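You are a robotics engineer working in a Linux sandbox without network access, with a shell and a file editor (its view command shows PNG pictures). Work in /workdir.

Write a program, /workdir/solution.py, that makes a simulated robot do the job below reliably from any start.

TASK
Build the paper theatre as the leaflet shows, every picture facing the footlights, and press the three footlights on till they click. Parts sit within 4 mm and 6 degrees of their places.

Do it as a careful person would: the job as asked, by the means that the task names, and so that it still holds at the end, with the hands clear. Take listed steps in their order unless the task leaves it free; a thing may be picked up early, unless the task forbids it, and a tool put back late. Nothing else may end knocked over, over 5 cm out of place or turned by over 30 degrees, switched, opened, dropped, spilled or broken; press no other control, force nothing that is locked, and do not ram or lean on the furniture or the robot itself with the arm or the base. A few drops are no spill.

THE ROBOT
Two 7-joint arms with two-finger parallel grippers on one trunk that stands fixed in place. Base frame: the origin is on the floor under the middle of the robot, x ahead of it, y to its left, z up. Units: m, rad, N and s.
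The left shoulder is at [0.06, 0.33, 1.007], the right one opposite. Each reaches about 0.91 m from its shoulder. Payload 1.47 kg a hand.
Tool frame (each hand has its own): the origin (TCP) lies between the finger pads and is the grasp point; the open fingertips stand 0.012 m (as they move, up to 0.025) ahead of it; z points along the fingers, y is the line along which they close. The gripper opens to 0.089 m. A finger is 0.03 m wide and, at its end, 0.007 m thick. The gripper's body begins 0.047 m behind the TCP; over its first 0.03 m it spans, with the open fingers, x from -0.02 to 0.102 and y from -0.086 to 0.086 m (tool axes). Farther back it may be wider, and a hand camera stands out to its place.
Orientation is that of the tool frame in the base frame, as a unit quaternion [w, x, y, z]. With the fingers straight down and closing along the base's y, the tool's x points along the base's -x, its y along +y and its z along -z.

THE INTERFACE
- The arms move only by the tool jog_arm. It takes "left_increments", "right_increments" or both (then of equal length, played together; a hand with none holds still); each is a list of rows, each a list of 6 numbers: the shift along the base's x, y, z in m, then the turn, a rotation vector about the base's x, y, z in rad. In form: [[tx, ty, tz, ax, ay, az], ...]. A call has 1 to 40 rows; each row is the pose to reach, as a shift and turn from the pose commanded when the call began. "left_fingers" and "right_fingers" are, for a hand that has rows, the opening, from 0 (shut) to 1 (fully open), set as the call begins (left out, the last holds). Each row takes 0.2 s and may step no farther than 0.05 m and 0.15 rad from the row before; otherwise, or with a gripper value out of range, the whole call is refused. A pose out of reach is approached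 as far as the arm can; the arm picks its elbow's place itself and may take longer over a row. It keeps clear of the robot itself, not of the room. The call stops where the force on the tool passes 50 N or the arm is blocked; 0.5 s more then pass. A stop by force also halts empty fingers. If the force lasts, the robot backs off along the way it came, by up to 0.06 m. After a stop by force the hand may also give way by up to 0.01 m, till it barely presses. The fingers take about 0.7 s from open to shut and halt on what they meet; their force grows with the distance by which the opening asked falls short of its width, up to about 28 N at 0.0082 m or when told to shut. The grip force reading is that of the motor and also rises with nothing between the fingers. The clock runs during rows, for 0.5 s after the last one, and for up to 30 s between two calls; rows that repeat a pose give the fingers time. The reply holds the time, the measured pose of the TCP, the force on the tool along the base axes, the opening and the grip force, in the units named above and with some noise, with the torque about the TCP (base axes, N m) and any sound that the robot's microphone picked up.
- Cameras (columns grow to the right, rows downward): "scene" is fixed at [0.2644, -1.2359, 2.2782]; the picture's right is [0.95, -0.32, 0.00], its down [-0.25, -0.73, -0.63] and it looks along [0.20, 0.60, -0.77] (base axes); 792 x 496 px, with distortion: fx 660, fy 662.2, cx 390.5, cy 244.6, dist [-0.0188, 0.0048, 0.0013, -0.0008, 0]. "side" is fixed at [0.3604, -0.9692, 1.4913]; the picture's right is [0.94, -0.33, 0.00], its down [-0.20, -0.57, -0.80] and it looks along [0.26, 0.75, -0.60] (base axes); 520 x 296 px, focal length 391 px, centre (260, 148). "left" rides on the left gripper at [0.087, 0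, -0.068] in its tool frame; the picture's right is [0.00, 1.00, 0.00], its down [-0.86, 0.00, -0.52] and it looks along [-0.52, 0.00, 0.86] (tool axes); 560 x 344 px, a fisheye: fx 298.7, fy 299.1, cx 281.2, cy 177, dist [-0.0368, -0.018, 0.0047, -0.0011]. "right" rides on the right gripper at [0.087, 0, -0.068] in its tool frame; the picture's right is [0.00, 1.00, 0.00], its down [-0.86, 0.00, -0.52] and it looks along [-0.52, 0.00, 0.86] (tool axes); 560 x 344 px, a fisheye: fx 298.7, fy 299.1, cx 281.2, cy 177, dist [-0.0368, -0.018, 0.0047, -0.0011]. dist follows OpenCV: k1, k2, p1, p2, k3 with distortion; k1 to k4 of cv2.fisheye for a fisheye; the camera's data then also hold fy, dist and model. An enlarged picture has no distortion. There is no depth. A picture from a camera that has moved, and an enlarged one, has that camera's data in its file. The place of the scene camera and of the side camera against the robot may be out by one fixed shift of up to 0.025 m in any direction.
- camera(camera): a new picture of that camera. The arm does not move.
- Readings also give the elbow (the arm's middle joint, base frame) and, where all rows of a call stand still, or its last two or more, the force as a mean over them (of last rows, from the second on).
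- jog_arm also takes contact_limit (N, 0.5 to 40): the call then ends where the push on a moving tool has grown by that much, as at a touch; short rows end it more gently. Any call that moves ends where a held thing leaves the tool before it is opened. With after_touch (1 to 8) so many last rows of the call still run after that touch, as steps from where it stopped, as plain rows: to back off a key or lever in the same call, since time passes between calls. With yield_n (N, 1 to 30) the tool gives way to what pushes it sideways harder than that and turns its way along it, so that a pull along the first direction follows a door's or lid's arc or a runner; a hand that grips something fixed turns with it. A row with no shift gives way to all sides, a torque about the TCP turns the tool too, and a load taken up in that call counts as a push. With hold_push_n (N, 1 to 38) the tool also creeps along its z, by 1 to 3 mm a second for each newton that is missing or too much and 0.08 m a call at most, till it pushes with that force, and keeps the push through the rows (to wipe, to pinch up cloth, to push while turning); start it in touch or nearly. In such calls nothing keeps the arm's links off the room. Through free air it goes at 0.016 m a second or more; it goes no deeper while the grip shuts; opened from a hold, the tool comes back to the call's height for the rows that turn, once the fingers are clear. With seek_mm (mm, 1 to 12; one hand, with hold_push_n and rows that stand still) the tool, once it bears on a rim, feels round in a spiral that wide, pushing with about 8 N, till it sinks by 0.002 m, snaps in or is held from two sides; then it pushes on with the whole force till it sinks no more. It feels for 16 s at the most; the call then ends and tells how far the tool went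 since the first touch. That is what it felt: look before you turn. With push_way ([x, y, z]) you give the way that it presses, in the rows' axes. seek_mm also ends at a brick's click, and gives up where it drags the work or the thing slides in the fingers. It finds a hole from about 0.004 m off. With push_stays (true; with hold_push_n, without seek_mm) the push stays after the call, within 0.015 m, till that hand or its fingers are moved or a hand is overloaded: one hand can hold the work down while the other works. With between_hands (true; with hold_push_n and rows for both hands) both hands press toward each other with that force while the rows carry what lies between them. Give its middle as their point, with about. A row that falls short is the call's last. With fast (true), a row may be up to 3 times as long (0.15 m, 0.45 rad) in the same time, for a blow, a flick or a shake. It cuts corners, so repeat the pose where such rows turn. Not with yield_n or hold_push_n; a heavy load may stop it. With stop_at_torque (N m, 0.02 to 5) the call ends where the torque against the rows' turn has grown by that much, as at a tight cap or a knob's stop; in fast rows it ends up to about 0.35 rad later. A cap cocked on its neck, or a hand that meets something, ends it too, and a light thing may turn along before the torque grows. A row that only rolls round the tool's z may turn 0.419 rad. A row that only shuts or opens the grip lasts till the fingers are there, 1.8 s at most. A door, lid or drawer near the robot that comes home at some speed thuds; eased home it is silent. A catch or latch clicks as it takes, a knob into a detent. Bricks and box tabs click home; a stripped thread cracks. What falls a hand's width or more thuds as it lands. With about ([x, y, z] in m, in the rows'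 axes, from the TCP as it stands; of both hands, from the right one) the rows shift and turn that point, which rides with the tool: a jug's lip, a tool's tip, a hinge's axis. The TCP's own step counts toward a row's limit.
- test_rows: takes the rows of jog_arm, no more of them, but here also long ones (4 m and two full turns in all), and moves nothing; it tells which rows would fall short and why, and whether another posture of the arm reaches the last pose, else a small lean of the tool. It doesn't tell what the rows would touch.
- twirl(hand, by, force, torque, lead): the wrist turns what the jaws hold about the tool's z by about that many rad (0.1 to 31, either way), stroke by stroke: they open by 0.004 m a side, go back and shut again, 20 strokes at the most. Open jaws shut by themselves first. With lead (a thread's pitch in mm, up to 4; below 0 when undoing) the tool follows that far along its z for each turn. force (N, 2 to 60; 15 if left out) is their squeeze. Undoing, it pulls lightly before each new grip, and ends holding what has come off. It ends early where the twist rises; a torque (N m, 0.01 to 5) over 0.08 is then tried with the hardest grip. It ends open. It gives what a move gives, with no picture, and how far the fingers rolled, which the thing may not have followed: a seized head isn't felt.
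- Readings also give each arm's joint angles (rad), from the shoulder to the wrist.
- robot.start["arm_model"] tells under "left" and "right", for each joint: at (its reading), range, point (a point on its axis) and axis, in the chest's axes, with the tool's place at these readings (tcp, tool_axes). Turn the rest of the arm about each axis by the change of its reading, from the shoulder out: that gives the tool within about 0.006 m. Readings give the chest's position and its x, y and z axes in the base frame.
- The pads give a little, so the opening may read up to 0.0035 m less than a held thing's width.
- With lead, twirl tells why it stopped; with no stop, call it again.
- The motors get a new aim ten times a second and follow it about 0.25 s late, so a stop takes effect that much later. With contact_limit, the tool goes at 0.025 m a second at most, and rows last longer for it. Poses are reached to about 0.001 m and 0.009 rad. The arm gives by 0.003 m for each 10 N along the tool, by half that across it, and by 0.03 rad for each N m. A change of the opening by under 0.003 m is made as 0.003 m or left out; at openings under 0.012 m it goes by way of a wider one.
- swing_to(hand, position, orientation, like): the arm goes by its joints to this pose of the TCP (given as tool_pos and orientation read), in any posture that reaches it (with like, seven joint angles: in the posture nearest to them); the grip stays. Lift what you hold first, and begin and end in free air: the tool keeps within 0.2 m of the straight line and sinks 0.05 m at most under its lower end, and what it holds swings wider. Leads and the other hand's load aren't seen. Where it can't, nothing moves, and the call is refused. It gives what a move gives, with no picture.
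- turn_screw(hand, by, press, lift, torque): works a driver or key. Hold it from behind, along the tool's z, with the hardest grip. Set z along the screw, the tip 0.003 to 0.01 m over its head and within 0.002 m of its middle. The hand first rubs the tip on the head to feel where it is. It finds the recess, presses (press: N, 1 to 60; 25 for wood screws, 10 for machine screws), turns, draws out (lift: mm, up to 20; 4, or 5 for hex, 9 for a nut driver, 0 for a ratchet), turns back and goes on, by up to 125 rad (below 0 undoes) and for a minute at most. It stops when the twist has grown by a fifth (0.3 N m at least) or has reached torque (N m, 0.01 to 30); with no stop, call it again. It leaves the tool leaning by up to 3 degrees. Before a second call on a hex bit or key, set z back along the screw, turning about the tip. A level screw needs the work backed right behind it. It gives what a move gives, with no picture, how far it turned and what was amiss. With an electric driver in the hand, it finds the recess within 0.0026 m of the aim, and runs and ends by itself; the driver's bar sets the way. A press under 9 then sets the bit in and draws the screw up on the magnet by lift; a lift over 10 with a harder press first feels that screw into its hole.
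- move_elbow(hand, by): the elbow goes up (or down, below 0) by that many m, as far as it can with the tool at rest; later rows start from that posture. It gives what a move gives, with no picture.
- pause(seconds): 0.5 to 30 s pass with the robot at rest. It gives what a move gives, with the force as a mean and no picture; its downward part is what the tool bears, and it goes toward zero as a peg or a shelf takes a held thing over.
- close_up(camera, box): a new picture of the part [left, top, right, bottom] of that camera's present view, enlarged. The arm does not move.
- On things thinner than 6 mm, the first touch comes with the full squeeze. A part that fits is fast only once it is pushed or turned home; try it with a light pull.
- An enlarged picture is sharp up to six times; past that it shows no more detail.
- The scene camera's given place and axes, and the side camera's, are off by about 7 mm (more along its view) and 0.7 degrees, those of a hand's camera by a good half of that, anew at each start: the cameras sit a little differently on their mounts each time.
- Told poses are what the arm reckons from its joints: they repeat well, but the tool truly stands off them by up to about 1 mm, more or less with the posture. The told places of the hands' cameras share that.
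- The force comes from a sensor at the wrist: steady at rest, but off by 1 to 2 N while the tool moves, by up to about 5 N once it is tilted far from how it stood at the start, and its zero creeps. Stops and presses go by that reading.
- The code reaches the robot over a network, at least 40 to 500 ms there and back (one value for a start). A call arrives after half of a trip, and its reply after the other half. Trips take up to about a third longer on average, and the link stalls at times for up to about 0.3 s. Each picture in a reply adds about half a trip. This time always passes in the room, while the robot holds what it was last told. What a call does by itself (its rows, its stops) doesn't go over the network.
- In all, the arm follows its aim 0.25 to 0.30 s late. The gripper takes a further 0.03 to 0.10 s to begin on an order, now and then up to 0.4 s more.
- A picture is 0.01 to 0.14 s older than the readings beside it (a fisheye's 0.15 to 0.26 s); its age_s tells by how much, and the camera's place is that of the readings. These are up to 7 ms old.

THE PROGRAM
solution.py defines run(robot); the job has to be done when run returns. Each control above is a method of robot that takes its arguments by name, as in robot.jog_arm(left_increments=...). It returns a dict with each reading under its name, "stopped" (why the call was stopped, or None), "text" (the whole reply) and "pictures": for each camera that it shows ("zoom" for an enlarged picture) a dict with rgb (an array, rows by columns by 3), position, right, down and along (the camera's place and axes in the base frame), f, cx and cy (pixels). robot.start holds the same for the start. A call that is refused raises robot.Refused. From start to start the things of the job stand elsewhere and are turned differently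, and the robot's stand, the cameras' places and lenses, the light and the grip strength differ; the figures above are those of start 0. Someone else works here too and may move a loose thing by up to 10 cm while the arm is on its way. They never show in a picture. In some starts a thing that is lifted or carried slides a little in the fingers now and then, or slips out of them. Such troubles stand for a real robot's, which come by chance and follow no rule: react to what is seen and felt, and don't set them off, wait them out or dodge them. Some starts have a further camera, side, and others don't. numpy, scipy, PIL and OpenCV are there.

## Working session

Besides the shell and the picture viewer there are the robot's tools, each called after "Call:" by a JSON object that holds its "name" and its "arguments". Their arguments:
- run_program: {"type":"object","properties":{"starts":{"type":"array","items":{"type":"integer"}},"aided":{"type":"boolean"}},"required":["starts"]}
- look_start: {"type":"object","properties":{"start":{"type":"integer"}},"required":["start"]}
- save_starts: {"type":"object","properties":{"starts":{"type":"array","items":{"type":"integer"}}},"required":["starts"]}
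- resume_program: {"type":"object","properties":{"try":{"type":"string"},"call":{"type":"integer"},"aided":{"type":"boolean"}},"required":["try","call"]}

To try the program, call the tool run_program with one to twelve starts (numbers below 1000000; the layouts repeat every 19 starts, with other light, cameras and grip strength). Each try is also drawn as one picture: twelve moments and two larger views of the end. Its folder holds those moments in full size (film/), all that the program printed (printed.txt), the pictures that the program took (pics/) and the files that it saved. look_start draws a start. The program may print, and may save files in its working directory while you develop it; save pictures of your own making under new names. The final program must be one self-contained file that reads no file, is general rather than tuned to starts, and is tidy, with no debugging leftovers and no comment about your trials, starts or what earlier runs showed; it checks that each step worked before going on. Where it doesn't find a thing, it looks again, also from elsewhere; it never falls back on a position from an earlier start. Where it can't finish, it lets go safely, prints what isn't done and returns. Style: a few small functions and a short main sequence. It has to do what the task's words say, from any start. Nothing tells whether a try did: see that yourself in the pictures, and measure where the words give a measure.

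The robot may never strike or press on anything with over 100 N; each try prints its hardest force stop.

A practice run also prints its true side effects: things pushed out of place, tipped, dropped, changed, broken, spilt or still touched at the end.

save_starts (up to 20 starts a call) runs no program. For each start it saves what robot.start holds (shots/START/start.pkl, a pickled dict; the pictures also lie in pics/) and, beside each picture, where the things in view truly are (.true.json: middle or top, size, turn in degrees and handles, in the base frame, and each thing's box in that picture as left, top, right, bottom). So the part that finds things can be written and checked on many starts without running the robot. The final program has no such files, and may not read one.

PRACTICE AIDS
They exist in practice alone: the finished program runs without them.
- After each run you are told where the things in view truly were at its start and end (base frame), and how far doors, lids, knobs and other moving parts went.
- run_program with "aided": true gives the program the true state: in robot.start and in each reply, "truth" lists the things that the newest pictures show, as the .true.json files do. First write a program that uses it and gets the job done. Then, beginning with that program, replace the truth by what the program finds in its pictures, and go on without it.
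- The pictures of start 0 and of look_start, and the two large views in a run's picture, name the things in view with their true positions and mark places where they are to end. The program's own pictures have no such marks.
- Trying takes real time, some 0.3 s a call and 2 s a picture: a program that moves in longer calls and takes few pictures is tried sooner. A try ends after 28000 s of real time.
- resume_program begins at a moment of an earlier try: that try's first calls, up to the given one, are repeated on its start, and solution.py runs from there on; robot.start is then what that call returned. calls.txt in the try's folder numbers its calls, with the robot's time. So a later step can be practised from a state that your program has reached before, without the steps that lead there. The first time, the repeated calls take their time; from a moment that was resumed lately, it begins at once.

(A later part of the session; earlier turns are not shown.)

```bash
cd /workdir; cat src/70_rec* src/80_main* src/90_debug*; cat tab.py edrop.py
```

```text
    # parts that have slipped

    def ground(self, points):
        """The height of the board or of the table under each point."""
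        heights = np.full(len(points), self.stage.place[2, 3] - 30.3)
        for board in (self.stage, *self.racks.values()):
            over = (np.abs(apply(inv(board.place), points)[:, :2]) < board.size / 2).all(1)
            heights[over] = board.place[2, 3]
        return heights

    def others(self, part):
        return np.vstack([apply(other.place, other.points) for other in self.parts if other is not part])

    def obstacles(self, part):
        """Points of all that stands round a part and of the ground, in the part's frame."""
        points = apply(part.place, part.middle) + np.mgrid[-180:181:3, -180:181:3, :1].reshape(3, -1).T
        points[:, 2] = self.ground(points) - 1.5
        return apply(inv(part.place), np.vstack([points, self.others(part)]))

    def at_rest(self, part, place):
        """The place of a part, corrected by the ground that it must be lying on."""
        normal = place[:3, 1] * np.sign(place[2, 1])
        if normal[2] > np.cos(np.radians(6.5)):
            place = turned(place, apply(place, part.middle), turn_between(normal, (0, 0, 1)))
        points = apply(place, part.points)
        gap = np.percentile(points[:, 2] - self.ground(points), 1)
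        return pose(z=-gap * (abs(gap) < 3)) @ place

    def possible(self, part, others, place):
        """Whether a part can lie at a place: borne by the ground or other parts, and in neither."""
        points = apply(place, part.points)
        above, beside = points[:, 2] - self.ground(points), others.query(points)[0]
        return (above < -4).mean() < 0.08 and (beside < 4).mean() < 0.5 and min(*above, *beside) < 8

    def survey(self, hand, near):
        views = []
        for heading, slant in SURVEY:
            with suppress(Trouble):
                hand.aim(near, 370, heading, slant, gap=89)
            hand.rest()
            views.append(hand.look(near + box((-130, 130), (-150, 150), (0, 30))))
        hand.park()
        return views

    def seek(self, part):
        """Find a lost card: near where it last was, else on or round its rack or the stage."""
        others, stage, found = self.others(part), self.stage.place, []
        seat = stage @ pose(*part.slot)
        last = seat if apart(part.place, seat)[0] < 20 else at_height(part.place, stage[2, 3])
        for place in (last, self.racks[part.hand].place, stage, stage @ pose(y=150)):
            near = place[:3, 3]
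            search = Search(part, self.survey(self.hands[part.hand], near), others)
            found.append(search.around(near, partial(self.possible, part, KDTree(others))))
            log('NOTE seek', round(found[-1][0], 2), [v.view.id for v in search.views], np.round(r6(found[-1][1])))
            if found[-1][0] > 0.56:
                break
        score, place = max(found, key=lambda each: each[0])
        if score < 0.4:
            raise Trouble(f"the {part.name} was not found")
        part.lay(self.at_rest(part, place))

    def ways_to_take(self, hand, part):
        """The grips by which a hand can take a part from where it lies. Best are those from above,
        with the hand's camera not turned to its shoulder."""
        place = part.place

        def cost(grip):
            tool = place @ grip
            facing = tool[:3, 0] @ unit(hand.shoulder - tool[:3, 3])
            return 30 * norm(tool[:2, 2]) + 60 * max(0, facing - 0.3)

        grips = [each for each in [(-100, part.grip, part.width), *face_grips(part), *edge_grips(part)]
                 if (place @ each[1])[2, 2] < -0.3 and hand.excess(place @ each[1]) < 0]
        return free_grips(grips, self.obstacles(part), cost)

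    def take(self, hand, part):
        """Take a part from where it lies and lift it; False if this hand cannot get at it."""
        for grip, width in islice(self.ways_to_take(hand, part), 12):
            tool = part.place @ grip
            before = tool @ pose(z=-22)
            with suppress(Trouble):
                hand.swing(self.high(before, 90))
                if hand.reaches([hand.within_reach(self.high(before), pose()), before, tool]):
                    break
        else:
            hand.park()
            return False
        log('NOTE take', hand.name, np.round(r6(grip)), round(width), 'down', tool[2, 2].round(2))
        hand.move([self.high(before, 25)], pose(), gap=width + ROOM)
        if not hand.move([before], pose(), contact_limit=6):
            raise Trouble(f"the hand met something on its way to the {part.name}")
        hand.move([tool @ pose(z=1 if part.is_solid(width) else 6)], pose(), step=1.5, contact_limit=3)
        hand.shut(part, part.place, width)
        hand.move([pose(z=22) @ hand.tool], pose(), step=5)
        hand.move([self.high(hand.tool, 40 + part.height)], pose(), step=25)
        return True

    def meet(self, giver, wanted):
        """Hold a part out in mid-air, turned to suit both arms, with the other hand before its grip."""
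        taker = self.other(giver)
        turns = Rotation.random(3000, random_state=0).as_rotvec(degrees=True)
        places, comfort = poses(np.c_[0 * turns, turns]), 0
        for hand, grip in ((giver, giver.grip), (taker, wanted)):
            axes = (places @ grip)[:, :3]
            comfort += axes[..., 2] @ (0.9, -1.6 * hand.side, -1) + axes[..., 0] @ (0.5, 0, 0.2)
        middle = self.stage.place[0, 3] + 30, 0, self.high(pose(), 180)[2, 3]
        for place in places[np.argsort(-comfort)[:60:6]]:
            place = pose(*middle - apply(place, wanted[:3, 3])) @ place
            with suppress(Trouble):
                giver.swing(place @ giver.grip)
                taker.swing(place @ wanted @ pose(z=-120))
                log('NOTE over', taker.name, np.round(r6(wanted)), 'z', giver.tool[:3, 2].round(1), taker.tool[:3, 2].round(1))
                return
        raise Trouble("the hands cannot meet")

    def see_pivoted(self, hand, part):
        """Correct the grip on a card that is held by its edges, and so may have swung round in the
        fingers. Tells by how much it has."""
        pivot = hand.grip @ pose(z=fingertip(hand.gap) - 1.5)
        search, before = Search(part, [hand.look()], hand_points(hand.tool, hand.gap)), hand.tool @ inv(hand.grip)
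        place = search.best([before @ pivot @ pose(ry=turn) @ inv(pivot) for turn in range(-90, 91, 3)])
        score, place = search.refine(place, 12, pivot, (1.5, 0.5, 1, 0.5, 3, 3))
        log('NOTE pivot', search.views[0].view.id, round(score, 2), r6(inv(before @ pivot) @ place @ pivot))
        if score > 0.25:
            hand.grip = inv(place) @ hand.tool
        return apart(hand.tool @ inv(hand.grip), before)[1]

    def hand_over(self, part):
        giver, taker = part.holder, self.other(part.holder)
        for _ in range(3):
            wanted = next_grip(part)
            taker.park()
            self.meet(giver, wanted)
            if not giver.holds():
                raise Trouble(f"the {part.name} is no longer in the fingers")
            if part.is_solid(giver.gap) or self.see_pivoted(giver, part) < 15:
                break
        place = giver.tool @ inv(giver.grip)
        taker.move([place @ wanted @ pose(z=-40)], pose(), gap=part.width + ROOM + 4)
        taker.move([place @ wanted], pose(), step=4, contact_limit=5)
        log('NOTE met', r6(inv(place @ wanted) @ taker.tool)[:3])
        taker.shut(part, place, part.width)
        giver.fingers(giver.gap + ROOM)
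        giver.move([giver.tool @ pose(z=-110)], pose(), step=20)
        giver.park()

    def take_stock(self, part):
        """After a trouble, note where the part last was, and see where the boards are."""
        own, rack, holder = self.hands[part.hand], self.racks[part.hand], part.holder
        if holder is not None and not holder.holds():
            part.lay(holder.tool @ inv(holder.grip))
        self.hands_up()
        if part.holder is None:
            self.find(own, rack, rack.place[:3, 3])
        free = self.other(own) if part.holder is own else own
        for _ in range(3):
            free.aim(self.stage.place[:3, 3], 350, 15, 35, gap=89)
            if self.still_there(free, self.stage, 11):
                return free.park()
        raise Trouble("the stage was not found")

    def retrieve(self, card):
        """Get a card, from wherever it is, into its own hand by its own grip."""
        own = self.hands[card.hand]
        if card.holder is None:
            self.seek(card)
            if max(apart(card.place, self.stage.place @ pose(*card.slot), card.middle)) < 3:
                return self.seat(card, card.place)
            if not any(self.take(hand, card) for hand in (own, self.other(own))):
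                raise Trouble(f"no hand can get at the {card.name}")
        for _ in range(6):
            if card.holder is own and max(apart(own.grip, card.grip)) < 8:
                own.swing(self.high(self.stage.place @ pose(-140 * own.side), 70) @ card.grip)
                return self.watch(self.other(own))
            self.hand_over(card)
        raise Trouble(f"the {card.name} could not be taken by its top")

    # the main sequence

    def hands_up(self):
        """Lift the hands clear. An empty one is parked, one that holds a part waits over its rack."""
        for hand in self.hands.values():
            if hand.tool[2, 3] < self.high(hand.tool, 100)[2, 3]:
                hand.move([self.high(hand.tool, 140)], pose(), step=25)
        for hand in sorted(self.hands.values(), key=Hand.holds):
            if hand.holds():
                hand.swing(self.high(self.racks[hand.name].place @ pose(y=-60), 170) @ from_above(hand.name))
            else:
                hand.park()

    def install(self, part):
        """Bring a part to its place. After a trouble, see how things stand and go on from there."""
        is_card = isinstance(part, Card)
        pick, put = (self.pick, self.put) if is_card else (self.pick_light, self.put_light)
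        for attempt in range(TRIES):
            try:
                if attempt:
                    self.take_stock(part)
                if attempt and is_card:
                    self.retrieve(part)
                elif part.holder is None:
                    pick(part)
                if part.board is not self.stage:
                    put(part)
                return
            except (Trouble, self.robot.Refused) as trouble:
                print(f"Trouble with the {part.name}: {trouble}")
        raise Trouble(f"the {part.name} could not be put in")

    def let_go(self):
        """Set down on its rack whatever is still held, and take the hands clear."""
        self.hands_up()
        for hand in filter(Hand.holds, self.hands.values()):
            hand.move([at_height(hand.tool, self.stage.place[2, 3])], pose(), contact_limit=3)
            hand.fingers(hand.gap + ROOM)
            self.hands_up()


def build(job):
    for part in job.parts:
        if part.board is not job.stage:
            job.install(part)
    job.hands_up()
    job.straighten(next(part for part in job.parts if part.name == "crest"))


def run(robot):
    job = Job(robot)
    try:
        job.set_up()
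        build(job)
        print("The theatre is built and its footlights are on.")
    except (Trouble, robot.Refused) as trouble:
        missing = ", ".join(part.name for part in job.parts if part.board is not job.stage)
        print(f"Gave up: {trouble}. Not put in: {missing}.")
    with suppress(Trouble, robot.Refused):
        job.let_go()




# ---- development hooks
import pickle as _pk, builtins as _b, time as _t, inspect as _in, traceback as _tb
_f = open('log.txt', 'w'); _n = [0]; _calls = [0]; _truth = [None]
def log(*a): _b.print(*a, file=_f, flush=True)
def print(*a): log('PRINT', *a); _b.print(*a)
def r6(m): return None if m is None else np.round(six(m), 2).tolist()
def _who(): return '/'.join(f.function for f in _in.stack(0)[2:8] if f.function not in ('move', 'play', '_play', 'run', '_run', '<listcomp>', '<lambda>', '<module>', 'main', '_run_code', '_run_module_as_main', 'build', 'attempt', 'install', '_install', 'set_up'))
_play0 = Hand.play
def _play(s, tools, gap=None, **o):
    ok = _play0(s, tools, gap, **o); r = s.reply; h = s.name
    e = np.r_[(s.tool - tools[-1])[:3, 3], six(s.tool @ inv(tools[-1]))[3:]]
    log(f"  #{_calls[0]} t{r['clock']} {h[0]} {_who()} n{len(tools)} at", np.round(s.tool[:3, 3], 1).tolist(), 'e', np.round(e, 1).tolist(), 'F', r[h + '_wrist_force'], 'gap', round(s.gap, 1), r[h + '_gripper_force'], 'q', np.round(r[h + '_joint angles'], 1).tolist(), (r['stopped'] or '')[:18])
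    text = ' | '.join(l for l in r['text'].split('\n') if l and 'as was asked' not in l and not l.startswith(('left_', 'right_', 'left joints', 'right joints', 'chest', 'clock', 'truth', 'stops so far')))
    if text: log('     TEXT', text[:400])
    return ok
Hand.play = _play
_look0 = Hand.look
def _look(s, points=None):
    v = _look0(s, points); _n[0] += 1; v.id = _n[0]
    p = dict(v.picture); p['rgb'] = cv2.imencode('.png', p['rgb'])[1]
    _pk.dump(dict(picture=p, camera=v.camera, hand=s.name, tool=s.tool, mount=s.mount, who=_who(), truth=_truth[0]), open(f'v{v.id}.pkl', 'wb'))
    log(f'  #{_calls[0]} view {v.id} {s.name[0]} {_who()}', v.rgb.shape[:2])
    return v
Hand.look = _look
_fit0 = fit
def fit(view, board, place, *a, **k):
    out = _fit0(view, board, place, *a, **k)
    log(f'   fit v{getattr(view, "id", 0)} {board.name}', 'from', r6(place), 'moved', None if out is None else r6(inv(place) @ out))
    return out
_match0 = match
def match(view, sprite, places, span, *a, **k):
    out = _match0(view, sprite, places, span, *a, **k)
    if 'sort' not in _who() and 'locate' not in _who(): log(f'   match v{getattr(view, "id", 0)} {_who()} {out[0]:.2f}', r6(out[1]), 'off', r6(inv(places[len(places) // 2]) @ out[1]))
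    return out
class _Spy:
    def __init__(s, r):
        s._r = r; s.start = r.start; s.Refused = r.Refused
        if 'FROM' in globals():
            s.start = {**_pk.load(open(f'/workdir/shots/{FROM}/start.pkl', 'rb')), **{k: v for k, v in r.start.items() if k != 'pictures'}}
    def __getattr__(s, n):
        def call(**k):
            try: r = getattr(s._r, n)(**k)
            except s.Refused as e: log('  REFUSED', n, _who(), str(e)[:200]); raise
            _calls[0] += 1; _truth[0] = r.get('truth') or _truth[0]
            if n == 'swing_to': log(f"  #{_calls[0]} swing {k['hand'][0]} {_who()} q", np.round(r[k['hand'] + '_joint angles'], 1).tolist(), r['stopped'] or '')
            return r
        return call
import copy as _cp
def checkpoint(s):
    boards = [s.stage, *s.racks.values(), s.beam]
    _pk.dump(dict(clear=s.clear, boards=[(b.place, b.holes) for b in boards], mounts={k: h.mount for k, h in s.hands.items()}, spots=[(boards.index(p.board), p.spot, getattr(p, 'tilt', None)) for p in s.parts]), open(f'ck{_calls[0]}.pkl', 'wb'))
_install0 = Job.install
def _install(s, part):
    log('=====', part.name, _calls[0]); checkpoint(s)
    return _install0(s, part)
Job.install = _install
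def restore(robot, path):
    job = Job(robot); d = _pk.load(open('/workdir/runs/' + path + '.pkl', 'rb')); _calls[0] = int(path.split('ck')[-1])
    boards = [job.stage, *job.racks.values(), job.beam]
    if 'first' in d:
        import glob; d0 = _pk.load(open(min(glob.glob('/workdir/runs/' + path.split('/')[0] + '/ck*.pkl'), key=lambda f: int(f.split('ck')[-1][:-4])), 'rb'))
        job.clear = d['job']['clear']; job.stage.__dict__.update(d['stage'])
        for k in job.hands: job.hands[k].__dict__.update(d['hands'][k]); job.racks[k].__dict__.update(d['racks'][k])
        for p in job.parts:
            if p.name not in d['parts']: p.board, p.spot = job.stage, pose(*p.slot)
            elif type(p) is Card: p.spot = pose(*d0['parts'][p.name]['source'])
        return job
    job.clear = d['clear']
    for b, (b.place, b.holes) in zip(boards, d['boards']): pass
    for k, h in job.hands.items(): h.mount = d['mounts'][k]
    for p, (k, p.spot, _) in zip(job.parts, d['spots']): p.board = boards[k]
    return job
_run = run
def run(robot):
    t = _t.time()
    try: _run(_Spy(robot))
    except Exception: log(_tb.format_exc()); print(_tb.format_exc().split('\n')[-2])
    log('real', round(_t.time() - t), 'cpu', round(_t.process_time()))
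import sys,glob,re
# only what is unusual; -a shows all
A='-a' in sys.argv; args=[a for a in sys.argv[1:] if a!='-a']
for d in sorted(glob.glob('/workdir/runs/%03d_*'%int(args[0]))):
    s=d.split('start')[-1]
    if len(args)>1 and s not in args[1:]: continue
    print('\n--- %s (L%d)'%(s,int(s)%19),end=''); part='setup'; shown=None; ins=0
    def out(t):
        global shown
        if shown!=part: print('\n  %s:'%part,end=''); shown=part
        print(' '+t,end='')
    for l in open(d+'/log.txt'):
        k=l.split(' ')[0]; m=re.search(r'\[.*\]',l); x=eval(m[0]) if m and k in('OWN','HELD','IN','SEATED','GRIP','PORTAL') else None
        if k=='=====': part=l[6:-1]; ins=0
        elif k=='OWN' and not x: out('own None')
        elif k in('HELD','SEATED'):
            sc=float(l.split(' [')[0].split()[-1]); lim=3 if k=='HELD' else 1.6
            if A or sc<0.56 or max(map(abs,x[:3]))>lim or abs(x[4])>lim: out('%s %.2f %.1f,%.1f,%.1f r%.1f'%(k[0],sc,*x[:3],x[4]))
        elif k=='GRIP' and max(map(abs,x[:3]))>2: out('GRIP %.1f,%.1f,%.1f'%tuple(x[:3]))
        elif k=='IN':
            ins+=1
            if A or ins>2 or ins==2 and x[2]>2: out('IN %.1f,%.1f,%.1f'%tuple(x[:3]) if A else 'i%.0f'%x[2])
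        elif k=='PORTAL': out('PORTAL %.1f,%.1f r%.1f'%(x[0],x[1],x[5]) if x else 'PORTAL None')
        elif k=='LEAN' and (A or max(abs(float(a)) for a in re.findall(r'-?\d+\.\d+(?:e-\d+)?',l))>1.1): out('LEAN '+' '.join('%.2f'%float(a) for a in re.findall(r'-?\d+\.\d+(?:e-\d+)?',l)))
        elif k in('PRINT','NOTE'): out('! '+re.sub(r'\.(?=[ \]])','',re.sub(r' +',' ',re.sub('Trouble with the .*?: ','T:',l[len(k)+1:-1])))[:110])
        elif k=='PUSHED' and 'False' in l: out('P'+l[7:-1].replace(' ',''))
        elif k=='real': out(l.strip())
        elif 'TEXT' in l and re.search('left the tool|passed its|thud|other arm|crack',l): out('<'+l.strip()[5:110]+'>')
print()
import random
TRIES=2
_put0=Job.put
def build(job):
    rng=random.Random(int(job.stage.place[0,3]*1000)); k=rng.randrange(3); todo=set()
    def put(job,card):
        if card not in todo: return _put0(job,card)
        todo.remove(card); hand=job.hands[card.hand]
        a=hand.tool@inv(card.grip); b=at_height(job.stage.place@pose(*card.slot),a[2,3])
        p=blend(a,b,rng.uniform(0.05,0.95))@pose(rx=rng.uniform(-6,6),ry=rng.uniform(-12,12))
        hand.move([p],card.grip); hand.fingers(40)
        log('NOTE drop',_calls[0],np.round(apply(inv(job.stage.place),p[:3,3]))); checkpoint(job)
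        raise Trouble('dropped')
    Job.put=put
    for i,card in enumerate(job.parts[:16]):
        if card.board is job.stage: continue
        if i%3==k: todo.add(card)
        try: job.install(card)
        except Trouble as t:
            log('NOTE GAVE UP',t); job.hands_up()
            for h in job.hands.values():
                if h.holds(): h.park(); h.fingers(80); card.spot=pose(z=-700)
            if 'pillar' in card.name or card.name=='beam': break
    job.hands_up()
```

Call:
{"name": "resume_program", "arguments": {"try": "046_start40", "call": 408}}

```text
start 40: the program ran to its end; ended at 1223 s after 228 calls; force stops 0; side effects: none; picture: runs/048_start40/film.png
truly, at the start (base frame, m): theatre stage middle [0.643, -0.194, 0.758], turned -13.0 degrees; night sky backdrop middle [0.718, 0.085, 0.814], turned -90.0 degrees; pine cut-out middle [0.66, 0.16, 0.81], turned -90.0 degrees; pine cut-out middle [0.723, -0.571, 0.81], turned -91.0 degrees; cottage cut-out middle [0.602, -0.418, 0.782], turned -91.0 degrees; left oak cut-out middle [0.727, -0.503, 0.809], turned -91.0 degrees; right oak cut-out middle [0.658, 0.012, 0.809], turned -90.0 degrees; deer cut-out middle [0.595, 0.086, 0.785], turned -90.0 degrees; fern cut-out middle [0.595, 0.16, 0.77], turned -90.0 degrees; fern cut-out middle [0.598, -0.558, 0.77], turned -91.0 degrees; fox cut-out middle [0.595, 0.01, 0.774], turned -90.0 degrees; toadstool cut-out middle [0.6, -0.488, 0.769], turned -91.0 degrees; hare cut-out middle [0.54, 0.16, 0.773], turned -90.0 degrees; left curtain pillar middle [0.658, 0.083, 0.819], turned -90.0 degrees; right curtain pillar middle [0.729, -0.418, 0.819], turned -91.0 degrees; star crest middle [0.54, 0.055,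 0.768], turned -90.0 degrees
truly, at the end (base frame, m): theatre stage middle [0.541, -0.201, 0.758], turned -87.0 degrees; night sky backdrop middle [0.608, -0.198, 0.825], turned -87.0 degrees; pine cut-out middle [0.58, -0.139, 0.821], turned -87.0 degrees; pine cut-out middle [0.585, -0.259, 0.821], turned -87.0 degrees; cottage cut-out middle [0.582, -0.195, 0.793], turned -87.0 degrees; left oak cut-out middle [0.553, -0.131, 0.82], turned -88.0 degrees; right oak cut-out middle [0.56, -0.269, 0.82], turned -87.0 degrees; deer cut-out middle [0.558, -0.225, 0.796], turned -87.0 degrees; fern cut-out middle [0.528, -0.142, 0.781], turned -87.0 degrees; fern cut-out middle [0.533, -0.261, 0.781], turned -87.0 degrees; fox cut-out middle [0.53, -0.188, 0.785], turned -87.0 degrees; toadstool cut-out middle [0.503, -0.165, 0.78], turned -87.0 degrees; hare cut-out middle [0.506, -0.233, 0.784], turned -87.0 degrees; left curtain pillar middle [0.5, -0.117, 0.83], turned -87.0 degrees; right curtain pillar middle [0.509, -0.289, 0.83], turned -87.0 degrees; star crest middle [0.504, -0.203, 0.923], turned -87.0 degrees
<run_path>.Trouble: the beam was not found
```

```bash
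cd /workdir; python3 tab.py 48 -a; grep -v '^  #.* at \[' runs/048_start40/log.txt | grep -v -e 'view ' -e 'swing' | cut -c1-220 | head -90
```

```text
--- 40 (L2)
  setup: PORTAL -0.2,-6.9 r-0.5 ! straighten [-0.22, -6.88, -0.0, 0.0, 0.0, -0.48] PORTAL -1.3,-6.6 r0.7 ! straighten [-1.28, -6.62, -0.0, 0.0, 0.0, 0.67] PORTAL -0.6,-8.3 r0.1 ! straighten [-0.55, -8.27, -0.0, 0.0, 0.0, 0.13] S 0.66 1.0,0.0,0.0 r0.0
  crest 424: PORTAL 0.3,-0.2 r-0.2 H 0.82 -2.0,0.0,0.0 r-0.0 IN -0.0,1.3,11.1 IN -0.3,-0.6,1.2 PORTAL 1.1,0.4 r-0.1 S 0.78 0.5,0.0,1.5 r0.0 PORTAL 1.4,5.4 r-0.3 ! straighten [1.42, 5.41, 0.0, 0.0, 0.0, -0.26] PORTAL 0.6,0.4 r0.0 PORTAL 0.5,-5.5 r0.1 ! straighten [0.47, -5.53, 0.0, 0.0, 0.0, 0.06] PORTAL -0.1,0.1 r0.0 ! seek 0.57 [15, 16, 17, 18, 19, 20] [ 505 -203 914 1 -5 -90] ! [0.45, 0.94, 0.76, 3.47, -2.56, -2.78] ! seek 0.35 [21, 22, 23, 24, 25, 26] [ 501 -204 893 -6 5 -87] ! seek -0.03 [27, 28, 29, 30, 31, 32] [ 573 -521 815 3 -78 105] ! seek 0.01 [33, 34, 35, 36, 37, 38] [ 672 -351 807 29 -56 136] ! seek 0.02 [39, 40, 41, 42, 43, 44] [ 618 -203 823 -66 90 -14] ! <run_path>.Trouble: the beam was not found real 1104 cpu 718
   fit v1 stage from [539.23, -202.87, 769.88, 0.0, 0.0, -87.06] moved [0.04, 2.63, 0.0, 0.0, 0.0, -0.16]
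   fit v1 beam from [505.91, -204.53, 912.88, 0.0, 0.0, -87.22] moved [-0.22, -6.88, 0.0, 0.0, 0.0, -0.48]
PORTAL [-0.22, -6.88, 0.0, 0.0, 0.0, -0.48]
NOTE straighten [-0.22, -6.88, -0.0, 0.0, 0.0, -0.48]
GRIP beam [0.06, -0.64, 0.42, -0.08, -0.08, -0.03]
   fit v2 stage from [539.23, -202.87, 769.88, 0.0, 0.0, -87.06] moved [-0.3, 1.99, 0.0, 0.0, 0.0, -0.05]
   fit v2 beam from [505.25, -204.29, 912.88, 0.0, 0.0, -87.11] moved [-1.28, -6.62, 0.0, 0.0, 0.0, 0.67]
PORTAL [-1.28, -6.62, 0.0, 0.0, 0.0, 0.67]
NOTE straighten [-1.28, -6.62, -0.0, 0.0, 0.0, 0.67]
GRIP beam [-0.36, -0.46, -0.18, 0.25, 0.07, -0.12]
   fit v3 stage from [539.23, -202.87, 769.88, 0.0, 0.0, -87.06] moved [-0.39, 1.05, 0.0, 0.0, 0.0, 0.28]
   fit v3 beam from [504.32, -204.46, 912.88, 0.0, 0.0, -86.77] moved [-0.55, -8.27, 0.0, 0.0, 0.0, 0.13]
PORTAL [-0.55, -8.27, 0.0, 0.0, 0.0, 0.13]
NOTE straighten [-0.55, -8.27, -0.0, 0.0, 0.0, 0.13]
GRIP beam [-0.32, 0.0, -0.18, 0.16, -0.17, -0.16]
   fit v4 stage from [539.23, -202.87, 769.88, 0.0, 0.0, -87.06] moved [-2.38, 1.24, 1.06, 0.0, 0.0, 0.02]
SEATED beam 0.66 [1.0, 0.0, 0.0, 0.0, 0.0, 0.0]
===== crest 424
   fit v5 stage from [539.23, -202.87, 769.88, 0.0, 0.0, -87.06] moved [-1.85, 1.03, 0.0, 0.0, 0.0, -0.1]
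   fit v5 beam from [504.22, -202.76, 912.88, 0.0, 0.0, -87.15] moved [0.28, -0.24, 0.0, 0.0, 0.0, -0.22]
PORTAL [0.28, -0.24, 0.0, 0.0, 0.0, -0.22]
   fit v6 dark rack from [624.43, 85.59, 759.38, 0.0, 0.0, -89.64] moved [-0.0, -0.48, 0.0, 0.0, 0.0, 0.04]
GRIP crest [0.1, 0.17, -0.39, 0.07, 0.0, -0.04]
   fit v7 stage from [539.23, -202.87, 769.88, 0.0, 0.0, -87.06] moved [-2.1, 1.19, 0.0, 0.0, 0.0, -0.06]
OWN crest [540.31, -200.71, 769.88, 0.0, 0.0, -87.12]
   fit v8 stage from [540.31, -200.71, 769.88, 0.0, 0.0, -87.12] moved [2.1, -1.45, -0.55, 0.0, 0.0, 0.72]
HELD crest 0.82 [-2.0, 0.0, 0.0, -0.0, -0.0, 0.0]
IN [-0.02, 1.28, 11.13, 0.07, -0.08, -0.13]
IN [-0.31, -0.6, 1.23, 0.23, -0.08, -0.09]
   fit v9 stage from [540.31, -200.71, 769.88, 0.0, 0.0, -87.12] moved [0.29, 0.13, 0.0, 0.0, 0.0, -0.0]
   fit v9 beam from [504.5, -202.8, 912.88, 0.0, 0.0, -87.12] moved [1.1, 0.37, 0.0, 0.0, 0.0, -0.13]
PORTAL [1.1, 0.37, 0.0, 0.0, 0.0, -0.13]
   fit v10 stage from [540.31, -200.71, 769.88, 0.0, 0.0, -87.12] moved [2.16, -1.33, -0.56, 0.0, 0.0, 0.76]
SEATED crest 0.78 [0.5, 0.0, 1.5, 0.0, 0.0, -0.0]
GRIP crest [0.17, 0.15, 0.11, -0.04, 0.0, -0.21]
   fit v11 stage from [540.31, -200.71, 769.88, 0.0, 0.0, -87.12] moved [0.02, -0.3, 0.0, 0.0, 0.0, -0.05]
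   fit v11 beam from [504.06, -202.53, 912.88, 0.0, 0.0, -87.16] moved [1.42, 5.41, 0.0, 0.0, 0.0, -0.26]
PORTAL [1.42, 5.41, 0.0, 0.0, 0.0, -0.26]
NOTE straighten [1.42, 5.41, 0.0, 0.0, 0.0, -0.26]
GRIP crest [-0.64, 0.0, -0.0, 0.23, 0.07, -0.04]
   fit v12 stage from [540.31, -200.71, 769.88, 0.0, 0.0, -87.12] moved [0.31, -0.3, 0.0, 0.0, 0.0, -0.01]
   fit v12 beam from [504.07, -202.85, 912.88, 0.0, 0.0, -87.13] moved [0.6, 0.43, 0.0, 0.0, 0.0, 0.01]
PORTAL [0.6, 0.43, 0.0, 0.0, 0.0, 0.01]
GRIP crest [0.48, -0.4, -0.48, -0.07, -0.02, -0.14]
   fit v13 stage from [540.31, -200.71, 769.88, 0.0, 0.0, -87.12] moved [0.35, -0.06, 0.0, 0.0, 0.0, -0.05]
   fit v13 beam from [504.31, -202.85, 912.88, 0.0, 0.0, -87.17] moved [0.47, -5.53, 0.0, 0.0, 0.0, 0.06]
PORTAL [0.47, -5.53, 0.0, 0.0, 0.0, 0.06]
NOTE straighten [0.47, -5.53, 0.0, 0.0, 0.0, 0.06]
GRIP crest [0.14, 0.31, -0.08, 0.05, -0.02, 0.01]
   fit v14 stage from [540.31, -200.71, 769.88, 0.0, 0.0, -87.12] moved [0.34, -0.16, 0.0, 0.0, 0.0, -0.03]
   fit v14 beam from [504.21, -202.85, 912.88, 0.0, 0.0, -87.15] moved [-0.07, 0.05, 0.0, 0.0, 0.0, 0.01]
PORTAL [-0.07, 0.05, 0.0, 0.0, 0.0, 0.01]
NOTE seek 0.57 [15, 16, 17, 18, 19, 20] [ 505. -203.  914.    1.   -5.  -90.]
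NOTE [0.45, 0.94, 0.76, 3.47, -2.56, -2.78]
NOTE seek 0.35 [21, 22, 23, 24, 25, 26] [ 501. -204.  893.   -6.    5.  -87.]
NOTE seek -0.03 [27, 28, 29, 30, 31, 32] [ 573. -521.  815.    3.  -78.  105.]
NOTE seek 0.01 [33, 34, 35, 36, 37, 38] [ 672. -351.  807.   29.  -56.  136.]
NOTE seek 0.02 [39, 40, 41, 42, 43, 44] [ 618. -203.  823.  -66.   90.  -14.]
Traceback (most recent call last):
  File "solution.py", line 1623, in run
    try: _run(_Spy(robot))
         ~~~~^^^^^^^^^^^^^
  File "solution.py", line 1544, in run
    job.seek(beam); log('NOTE',r6(inv(job.stage.place@pose(*beam.slot))@beam.place))
    ~~~~~~~~^^^^^^
  File "solution.py", line 1350, in seek
    raise Trouble(f"the {part.name} was not found")
<run_path>.Trouble: the beam was not found

PRINT <run_path>.Trouble: the beam was not found
real 1104 cpu 718
```

View /workdir/runs/048_start40/film.png

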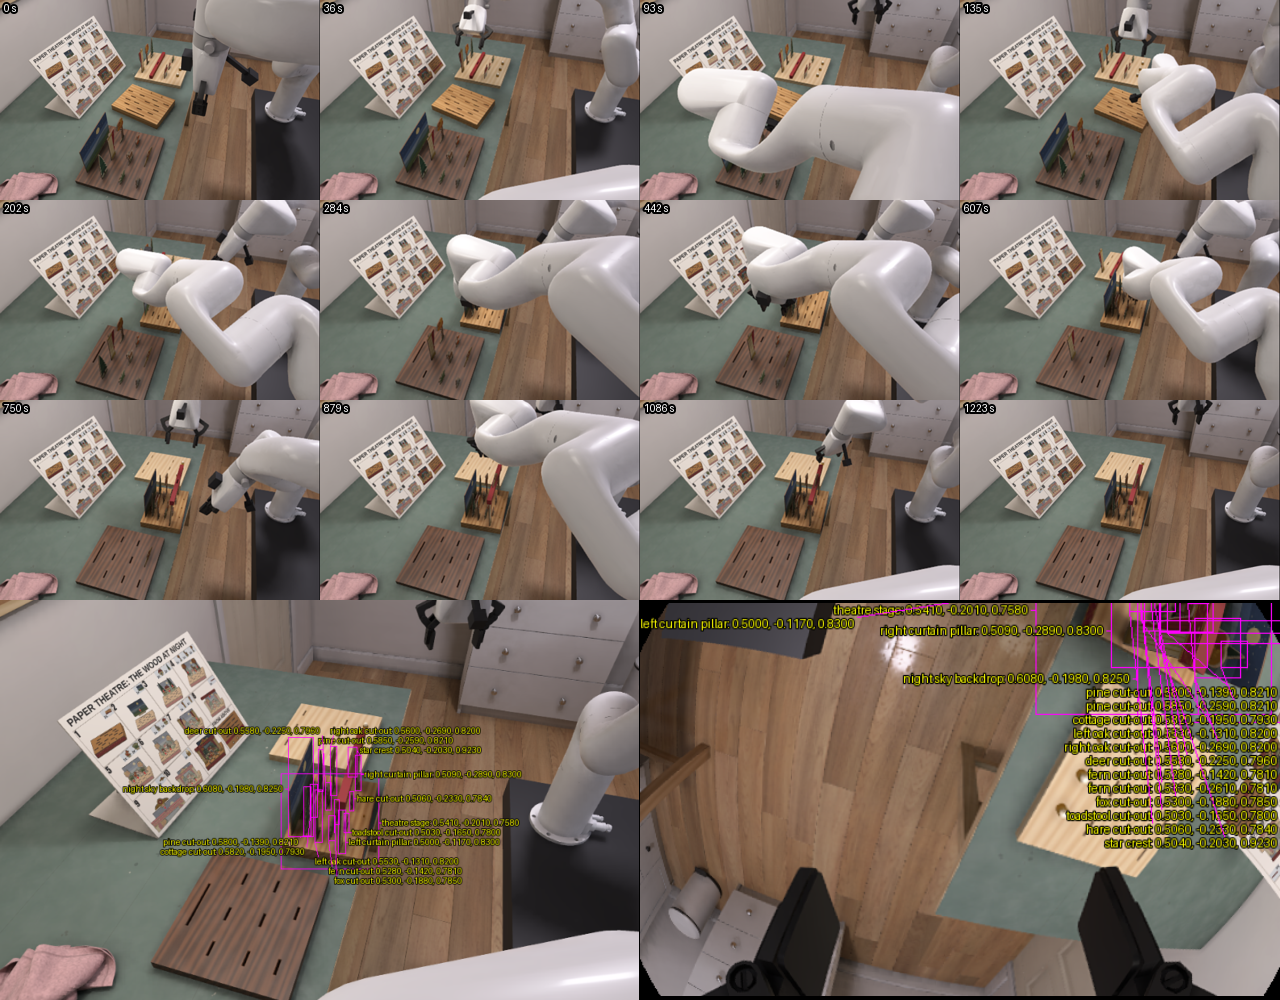

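```bash
cd /workdir; sed -n 1,62p runs/048_start40/log.txt | cut -c1-190 | sed 's/ q \[.*\]//'
```

```text
  #385 t730.0 r aim/see_portal/straighten n9 at [503.0, -243.6, 1060.0] e [-0.3, 0.4, 0.3, -0.2, 0.3, -0.0] F [-0.1, 0.4, 0.5] gap 88.7 0.0 
  #387 view 1 r see_portal/straighten (560, 560)
   fit v1 stage from [539.23, -202.87, 769.88, 0.0, 0.0, -87.06] moved [0.04, 2.63, 0.0, 0.0, 0.0, -0.16]
   fit v1 beam from [505.91, -204.53, 912.88, 0.0, 0.0, -87.22] moved [-0.22, -6.88, 0.0, 0.0, 0.0, -0.48]
PORTAL [-0.22, -6.88, 0.0, 0.0, 0.0, -0.48]
NOTE straighten [-0.22, -6.88, -0.0, 0.0, 0.0, -0.48]
  #388 t733.9 r straighten n9 at [496.3, -204.1, 982.6] e [-0.1, 0.8, 0.1, -0.1, 0.1, -0.0] F [0.0, -0.2, 0.5] gap 88.7 0.1 
  #389 t735.3 r fingers/grasp/straighten n2 at [496.3, -204.4, 982.4] e [-0.1, 0.2, -0.1, -0.1, 0.1, -0.0] F [0.0, -0.2, 0.4] gap 34.8 0.1 
  #390 t736.4 r grasp/straighten n2 at [496.1, -204.6, 953.4] e [-0.3, 0.3, -0.1, -0.1, 0.1, -0.0] F [-0.4, 0.0, 0.6] gap 34.8 0.1 
  #391 t738.5 r grasp/straighten n2 at [495.8, -204.9, 922.9] e [-0.6, -0.0, 0.4, -0.1, 0.1, -0.0] F [-0.2, -0.2, 0.4] gap 34.8 0.1 
GRIP beam [0.06, -0.64, 0.42, -0.08, -0.08, -0.03]
  #392 t739.9 r fingers/shut/grasp/straighten n2 at [497.0, -204.8, 923.4] e [0.8, 0.1, 0.8, 0.0, 0.1, -0.0] F [0.0, -0.2, 2.9] gap 15.9 28.0 
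  #393 t741.6 r straighten n5 at [503.8, -204.8, 923.5] e [-0.1, -0.1, 0.1, 0.0, 0.0, 0.1] F [-0.1, -0.2, 0.6] gap 15.9 27.9 
  #394 t742.8 r fingers/leave/straighten n2 at [503.7, -204.8, 923.5] e [-0.2, -0.1, 0.1, 0.0, 0.0, 0.1] F [-0.1, 0.0, 0.5] gap 22.0 0.1 
  #395 t744.5 r leave/straighten n5 at [503.6, -204.3, 951.6] e [-0.1, 0.5, -0.9, 0.0, 0.0, -0.0] F [-0.1, -0.2, 0.4] gap 22.0 0.0 
  #396 t747.4 r leave/straighten n11 at [548.7, -372.7, 955.0] e [0.1, -0.1, -0.4, 0.0, 0.0, 0.1] F [-0.1, -0.2, 0.6] gap 22.0 0.1 
  #397 t749.8 r aim/see_portal/straighten n9 at [502.9, -243.8, 1059.7] e [-0.4, 0.2, 0.0, 0.0, -0.2, -0.0] F [-0.2, 0.2, 0.7] gap 88.7 0.0 
  #399 view 2 r see_portal/straighten (560, 560)
   fit v2 stage from [539.23, -202.87, 769.88, 0.0, 0.0, -87.06] moved [-0.3, 1.99, 0.0, 0.0, 0.0, -0.05]
   fit v2 beam from [505.25, -204.29, 912.88, 0.0, 0.0, -87.11] moved [-1.28, -6.62, 0.0, 0.0, 0.0, 0.67]
PORTAL [-1.28, -6.62, 0.0, 0.0, 0.0, 0.67]
NOTE straighten [-1.28, -6.62, -0.0, 0.0, 0.0, 0.67]
  #400 t753.6 r straighten n9 at [496.9, -204.5, 982.4] e [0.3, -0.7, -0.1, -0.0, 0.3, 0.1] F [-0.3, -0.3, 0.6] gap 88.7 0.0 
  #401 t755.1 r fingers/grasp/straighten n2 at [496.9, -204.5, 982.5] e [0.2, -0.5, 0.0, 0.1, 0.1, 0.1] F [-0.2, -0.1, 0.7] gap 34.8 0.1 
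  #402 t756.1 r grasp/straighten n2 at [496.9, -203.9, 953.4] e [0.3, -0.1, -0.1, 0.1, -0.2, -0.2] F [0.1, -0.3, 0.6] gap 34.8 0.1 
  #403 t758.2 r grasp/straighten n2 at [496.0, -203.5, 922.3] e [-0.6, 0.3, -0.2, 0.1, -0.2, -0.1] F [-0.2, -0.4, 0.4] gap 34.8 0.1 
GRIP beam [-0.36, -0.46, -0.18, 0.25, 0.07, -0.12]
  #404 t759.7 r fingers/shut/grasp/straighten n2 at [496.2, -203.6, 922.4] e [-0.2, 0.1, -0.0, 0.1, -0.1, -0.3] F [0.7, 0.1, 1.0] gap 15.9 28.5 
  #405 t761.3 r straighten n5 at [502.7, -204.7, 922.7] e [-0.2, -0.2, 0.3, 0.0, 0.0, 0.3] F [0.1, -0.1, 0.8] gap 15.9 27.8 
  #406 t762.6 r fingers/leave/straighten n2 at [502.7, -204.7, 922.7] e [-0.1, -0.1, 0.2, 0.0, 0.0, 0.2] F [0.0, -0.2, 0.6] gap 22.3 0.1 
  #407 t764.2 r leave/straighten n5 at [502.5, -204.3, 951.1] e [-0.2, 0.4, -0.6, 0.0, -0.0, -0.0] F [0.1, 0.0, 0.8] gap 22.3 0.1 
  #408 t767.1 r leave/straighten n11 at [548.0, -372.0, 954.0] e [0.4, 0.5, -0.4, -0.4, -0.1, -0.1] F [-0.1, -0.1, 0.6] gap 22.3 0.1 
  #409 t769.5 r aim/see_portal/straighten n9 at [503.2, -244.1, 1059.6] e [-0.1, -0.1, -0.1, 0.0, 0.3, 0.1] F [0.0, 0.1, 0.8] gap 88.7 0.0 
  #411 view 3 r see_portal/straighten (560, 560)
   fit v3 stage from [539.23, -202.87, 769.88, 0.0, 0.0, -87.06] moved [-0.39, 1.05, 0.0, 0.0, 0.0, 0.28]
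   fit v3 beam from [504.32, -204.46, 912.88, 0.0, 0.0, -86.77] moved [-0.55, -8.27, 0.0, 0.0, 0.0, 0.13]
PORTAL [-0.55, -8.27, 0.0, 0.0, 0.0, 0.13]
NOTE straighten [-0.55, -8.27, -0.0, 0.0, 0.0, 0.13]
  #412 t773.5 r straighten n9 at [494.7, -205.4, 982.7] e [-0.3, -0.8, 0.2, 0.2, -0.2, 0.2] F [-0.2, -0.2, 0.6] gap 88.7 0.0 
  #413 t775.0 r fingers/grasp/straighten n2 at [495.4, -205.3, 982.6] e [0.5, -0.5, 0.1, 0.2, -0.0, 0.2] F [0.0, -0.1, 0.6] gap 34.8 0.1 
  #414 t776.0 r grasp/straighten n2 at [494.8, -204.2, 953.6] e [-0.2, 0.4, 0.1, -0.2, -0.1, -0.2] F [-0.1, -0.5, 0.5] gap 34.8 0.1 
  #415 t778.1 r grasp/straighten n2 at [494.9, -204.2, 922.3] e [-0.1, 0.4, -0.2, -0.2, -0.2, -0.2] F [-0.1, -0.2, 0.7] gap 34.8 0.0 
GRIP beam [-0.32, 0.0, -0.18, 0.16, -0.17, -0.16]
  #416 t779.3 r fingers/shut/grasp/straighten n2 at [495.0, -204.2, 922.5] e [0.0, 0.3, 0.1, -0.2, -0.2, -0.3] F [0.7, 0.0, 1.1] gap 15.9 27.5 
  #417 t781.8 r straighten n9 at [502.8, -204.2, 922.8] e [-0.5, 0.1, 0.3, 0.1, 0.1, 0.3] F [-0.2, -0.3, 0.6] gap 15.9 27.4 
  #418 t782.8 r settle/straighten n2 at [504.0, -204.0, 922.6] e [0.7, 0.1, -0.2, 0.1, 0.1, -0.2] F [0.0, -0.3, 0.6] gap 15.9 28.5 
  #419 t783.9 r settle/straighten n2 at [502.9, -204.1, 922.8] e [-0.4, -0.1, 0.2, 0.1, 0.1, -0.2] F [-0.2, 0.0, 0.6] gap 15.9 27.8 
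  #420 t785.1 r fingers/leave/straighten n2 at [503.0, -204.1, 922.8] e [-0.2, -0.1, 0.1, 0.1, 0.1, -0.1] F [-0.2, -0.2, 0.6] gap 22.3 0.1 
  #421 t786.8 r leave/straighten n5 at [502.7, -203.5, 952.3] e [-0.3, 0.6, 0.5, -0.0, 0.0, 0.0] F [-0.2, -0.3, 0.5] gap 22.3 0.2 
  #422 t789.6 r leave/straighten n11 at [548.2, -372.5, 954.5] e [0.2, -0.2, -0.0, 0.1, 0.1, -0.2] F [-0.1, -0.2, 0.6] gap 22.3 0.0 
  #423 t793.7 r aim/watch/straighten n17 at [369.2, -301.7, 966.4] e [0.1, 0.2, -0.4, -0.1, 0.0, 0.1] F [0.1, -0.2, 0.5] gap 0.0 20.8 
  #424 view 4 l front_view/check_seated (560, 560)
   fit v4 stage from [539.23, -202.87, 769.88, 0.0, 0.0, -87.06] moved [-2.38, 1.24, 1.06, 0.0, 0.0, 0.02]
SEATED beam 0.66 [1.0, 0.0, 0.0, 0.0, 0.0, 0.0]
===== crest 424
  #425 t795.3 r aim/watch/pick n2 at [369.2, -301.7, 966.4] e [0.1, 0.2, -0.4, -0.1, 0.0, 0.1] F [0.0, -0.3, 0.6] gap 0.0 21.1 
  #426 t799.3 l aim/see_portal/prepare/pick n17 at [503.0, -165.1, 1060.0] e [-0.3, 0.3, 0.3, -0.2, 0.2, 0.1] F [0.3, -0.1, -0.8] gap 88.7 0.1 
  #428 view 5 l see_portal/prepare/pick (560, 560)
   fit v5 stage from [539.23, -202.87, 769.88, 0.0, 0.0, -87.06] moved [-1.85, 1.03, 0.0, 0.0, 0.0, -0.1]
   fit v5 beam from [504.22, -202.76, 912.88, 0.0, 0.0, -87.15] moved [0.28, -0.24, 0.0, 0.0, 0.0, -0.22]
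PORTAL [0.28, -0.24, 0.0, 0.0, 0.0, -0.22]
  #429 t803.1 l pick n9 at [539.2, 67.2, 951.0] e [-0.3, -0.2, -0.2, 0.0, -0.2, -0.3] F [0.5, -0.5, -0.8] gap 60.0 0.1 
```

```bash
cd /workdir; grep -E '^(OWN|LEAN|PORTAL|=====)' runs/046_start40/log.txt | grep -v '=====' | cut -c1-120; for s in 31 33 34 35 37 44; do echo $s; grep -E '^(OWN (hare|left pillar|right pillar|beam|crest|toad)|LEAN|PORTAL)' runs/046_start$s/log.txt | cut -c1-120; done
```

```text
OWN backdrop [542.83, -202.03, 769.88, 0.0, 0.0, -87.75]
OWN cottage [541.96, -204.06, 769.88, 0.0, 0.0, -87.25]
OWN left pine [543.16, -201.8, 769.88, 0.0, 0.0, -87.73]
OWN right pine [540.79, -204.84, 769.88, 0.0, 0.0, -87.25]
OWN deer [543.33, -201.52, 769.88, 0.0, 0.0, -87.75]
OWN right oak [543.09, -201.95, 769.88, 0.0, 0.0, -87.76]
OWN left oak [542.96, -203.54, 769.88, 0.0, 0.0, -87.23]
OWN fox [542.99, -201.49, 769.88, 0.0, 0.0, -87.73]
OWN left fern [543.39, -202.18, 769.88, 0.0, 0.0, -87.76]
OWN right fern [541.42, -203.43, 769.88, 0.0, 0.0, -87.37]
OWN toadstool [542.58, -202.6, 769.88, 0.0, 0.0, -87.24]
OWN hare [542.19, -200.62, 769.88, 0.0, 0.0, -87.59]
OWN left pillar [542.31, -200.68, 769.88, 0.0, 0.0, -87.63]
OWN right pillar [539.23, -202.87, 769.88, 0.0, 0.0, -87.06]
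LEAN [np.float64(0.25), np.float64(2.0)]
OWN beam [540.67, -202.74, 769.88, 0.0, 0.0, -87.18]
31
OWN toadstool [586.62, -89.64, 770.13, -0.0, -0.0, -92.28]
OWN hare [586.52, -88.13, 770.13, -0.0, -0.0, -92.02]
OWN left pillar [587.11, -88.31, 770.13, -0.0, -0.0, -92.02]
OWN right pillar [586.96, -89.73, 770.13, -0.0, -0.0, -92.26]
LEAN [np.float64(-0.25), np.float64(-0.7500000000000001)]
OWN beam None
PORTAL [0.27, 0.68, 0.0, 0.0, 0.0, -0.02]
OWN crest [586.51, -88.45, 770.13, -0.0, -0.0, -92.05]
33
OWN toadstool [539.82, -98.21, 769.74, -0.0, -0.0, -90.14]
OWN hare [540.66, -97.53, 769.74, -0.0, -0.0, -90.05]
OWN left pillar [540.82, -97.45, 769.74, -0.0, -0.0, -90.04]
OWN right pillar [539.86, -98.54, 769.74, -0.0, -0.0, -90.08]
LEAN [np.float64(-0.5000000000000001), np.float64(-0.5)]
OWN beam [539.69, -97.87, 769.74, -0.0, -0.0, -90.09]
PORTAL [-1.31, 0.06, 0.0, 0.0, 0.0, -0.08]
OWN crest [540.73, -98.22, 769.74, -0.0, -0.0, -90.02]
34
OWN toadstool [587.78, -96.34, 769.87, -0.0, -0.0, -92.95]
OWN hare [588.55, -95.59, 769.87, -0.0, -0.0, -93.05]
OWN left pillar [588.52, -95.63, 769.87, -0.0, -0.0, -92.98]
OWN right pillar [587.84, -96.45, 769.87, -0.0, -0.0, -92.95]
LEAN [np.float64(-0.25000000000000006), np.float64(-0.5)]
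OWN beam [588.17, -96.14, 769.87, -0.0, -0.0, -92.96]
PORTAL [-0.6, -0.11, 0.0, 0.0, 0.0, 0.24]
OWN crest [588.3, -95.73, 769.87, -0.0, -0.0, -92.98]
35
OWN toadstool [535.45, -50.73, 770.56, 0.0, 0.0, -87.29]
OWN hare [535.08, -49.67, 770.56, 0.0, 0.0, -87.29]
OWN left pillar [535.09, -49.51, 770.56, 0.0, 0.0, -87.28]
OWN right pillar [535.14, -50.07, 770.56, 0.0, 0.0, -87.26]
LEAN [np.float64(-0.4999999999999999), np.float64(-0.5000000000000001)]
OWN beam [535.6, -50.54, 770.56, 0.0, 0.0, -87.22]
PORTAL [-0.55, 0.35, 0.0, 0.0, 0.0, -0.12]
OWN crest [534.94, -50.01, 770.56, 0.0, 0.0, -87.27]
37
OWN toadstool [582.13, -144.48, 770.6, 0.0, 0.0, -89.99]
OWN hare [582.58, -144.47, 770.6, -0.0, -0.0, -90.21]
OWN left pillar [582.33, -144.25, 770.6, -0.0, -0.0, -90.19]
OWN right pillar [581.46, -144.5, 770.6, -0.0, -0.0, -90.01]
LEAN [np.float64(-0.25000000000000006), np.float64(0.0)]
OWN beam [581.69, -144.39, 770.6, 0.0, 0.0, -89.99]
PORTAL [-1.39, -0.71, 0.0, 0.0, 0.0, 0.08]
OWN crest [582.56, -144.66, 770.6, -0.0, -0.0, -90.16]
44
OWN toadstool [599.47, 4.1, 770.26, -0.0, -0.0, -92.78]
OWN hare [599.44, 3.68, 770.26, -0.0, -0.0, -93.18]
OWN left pillar [599.47, 3.49, 770.26, -0.0, -0.0, -93.18]
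OWN right pillar [598.61, 3.95, 770.26, -0.0, -0.0, -92.76]
LEAN [np.float64(0.0), np.float64(0.0)]
OWN beam None
PORTAL [-0.85, -0.73, 0.0, 0.0, 0.0, 0.21]
OWN crest [599.28, 2.95, 770.26, -0.0, -0.0, -93.14]
```

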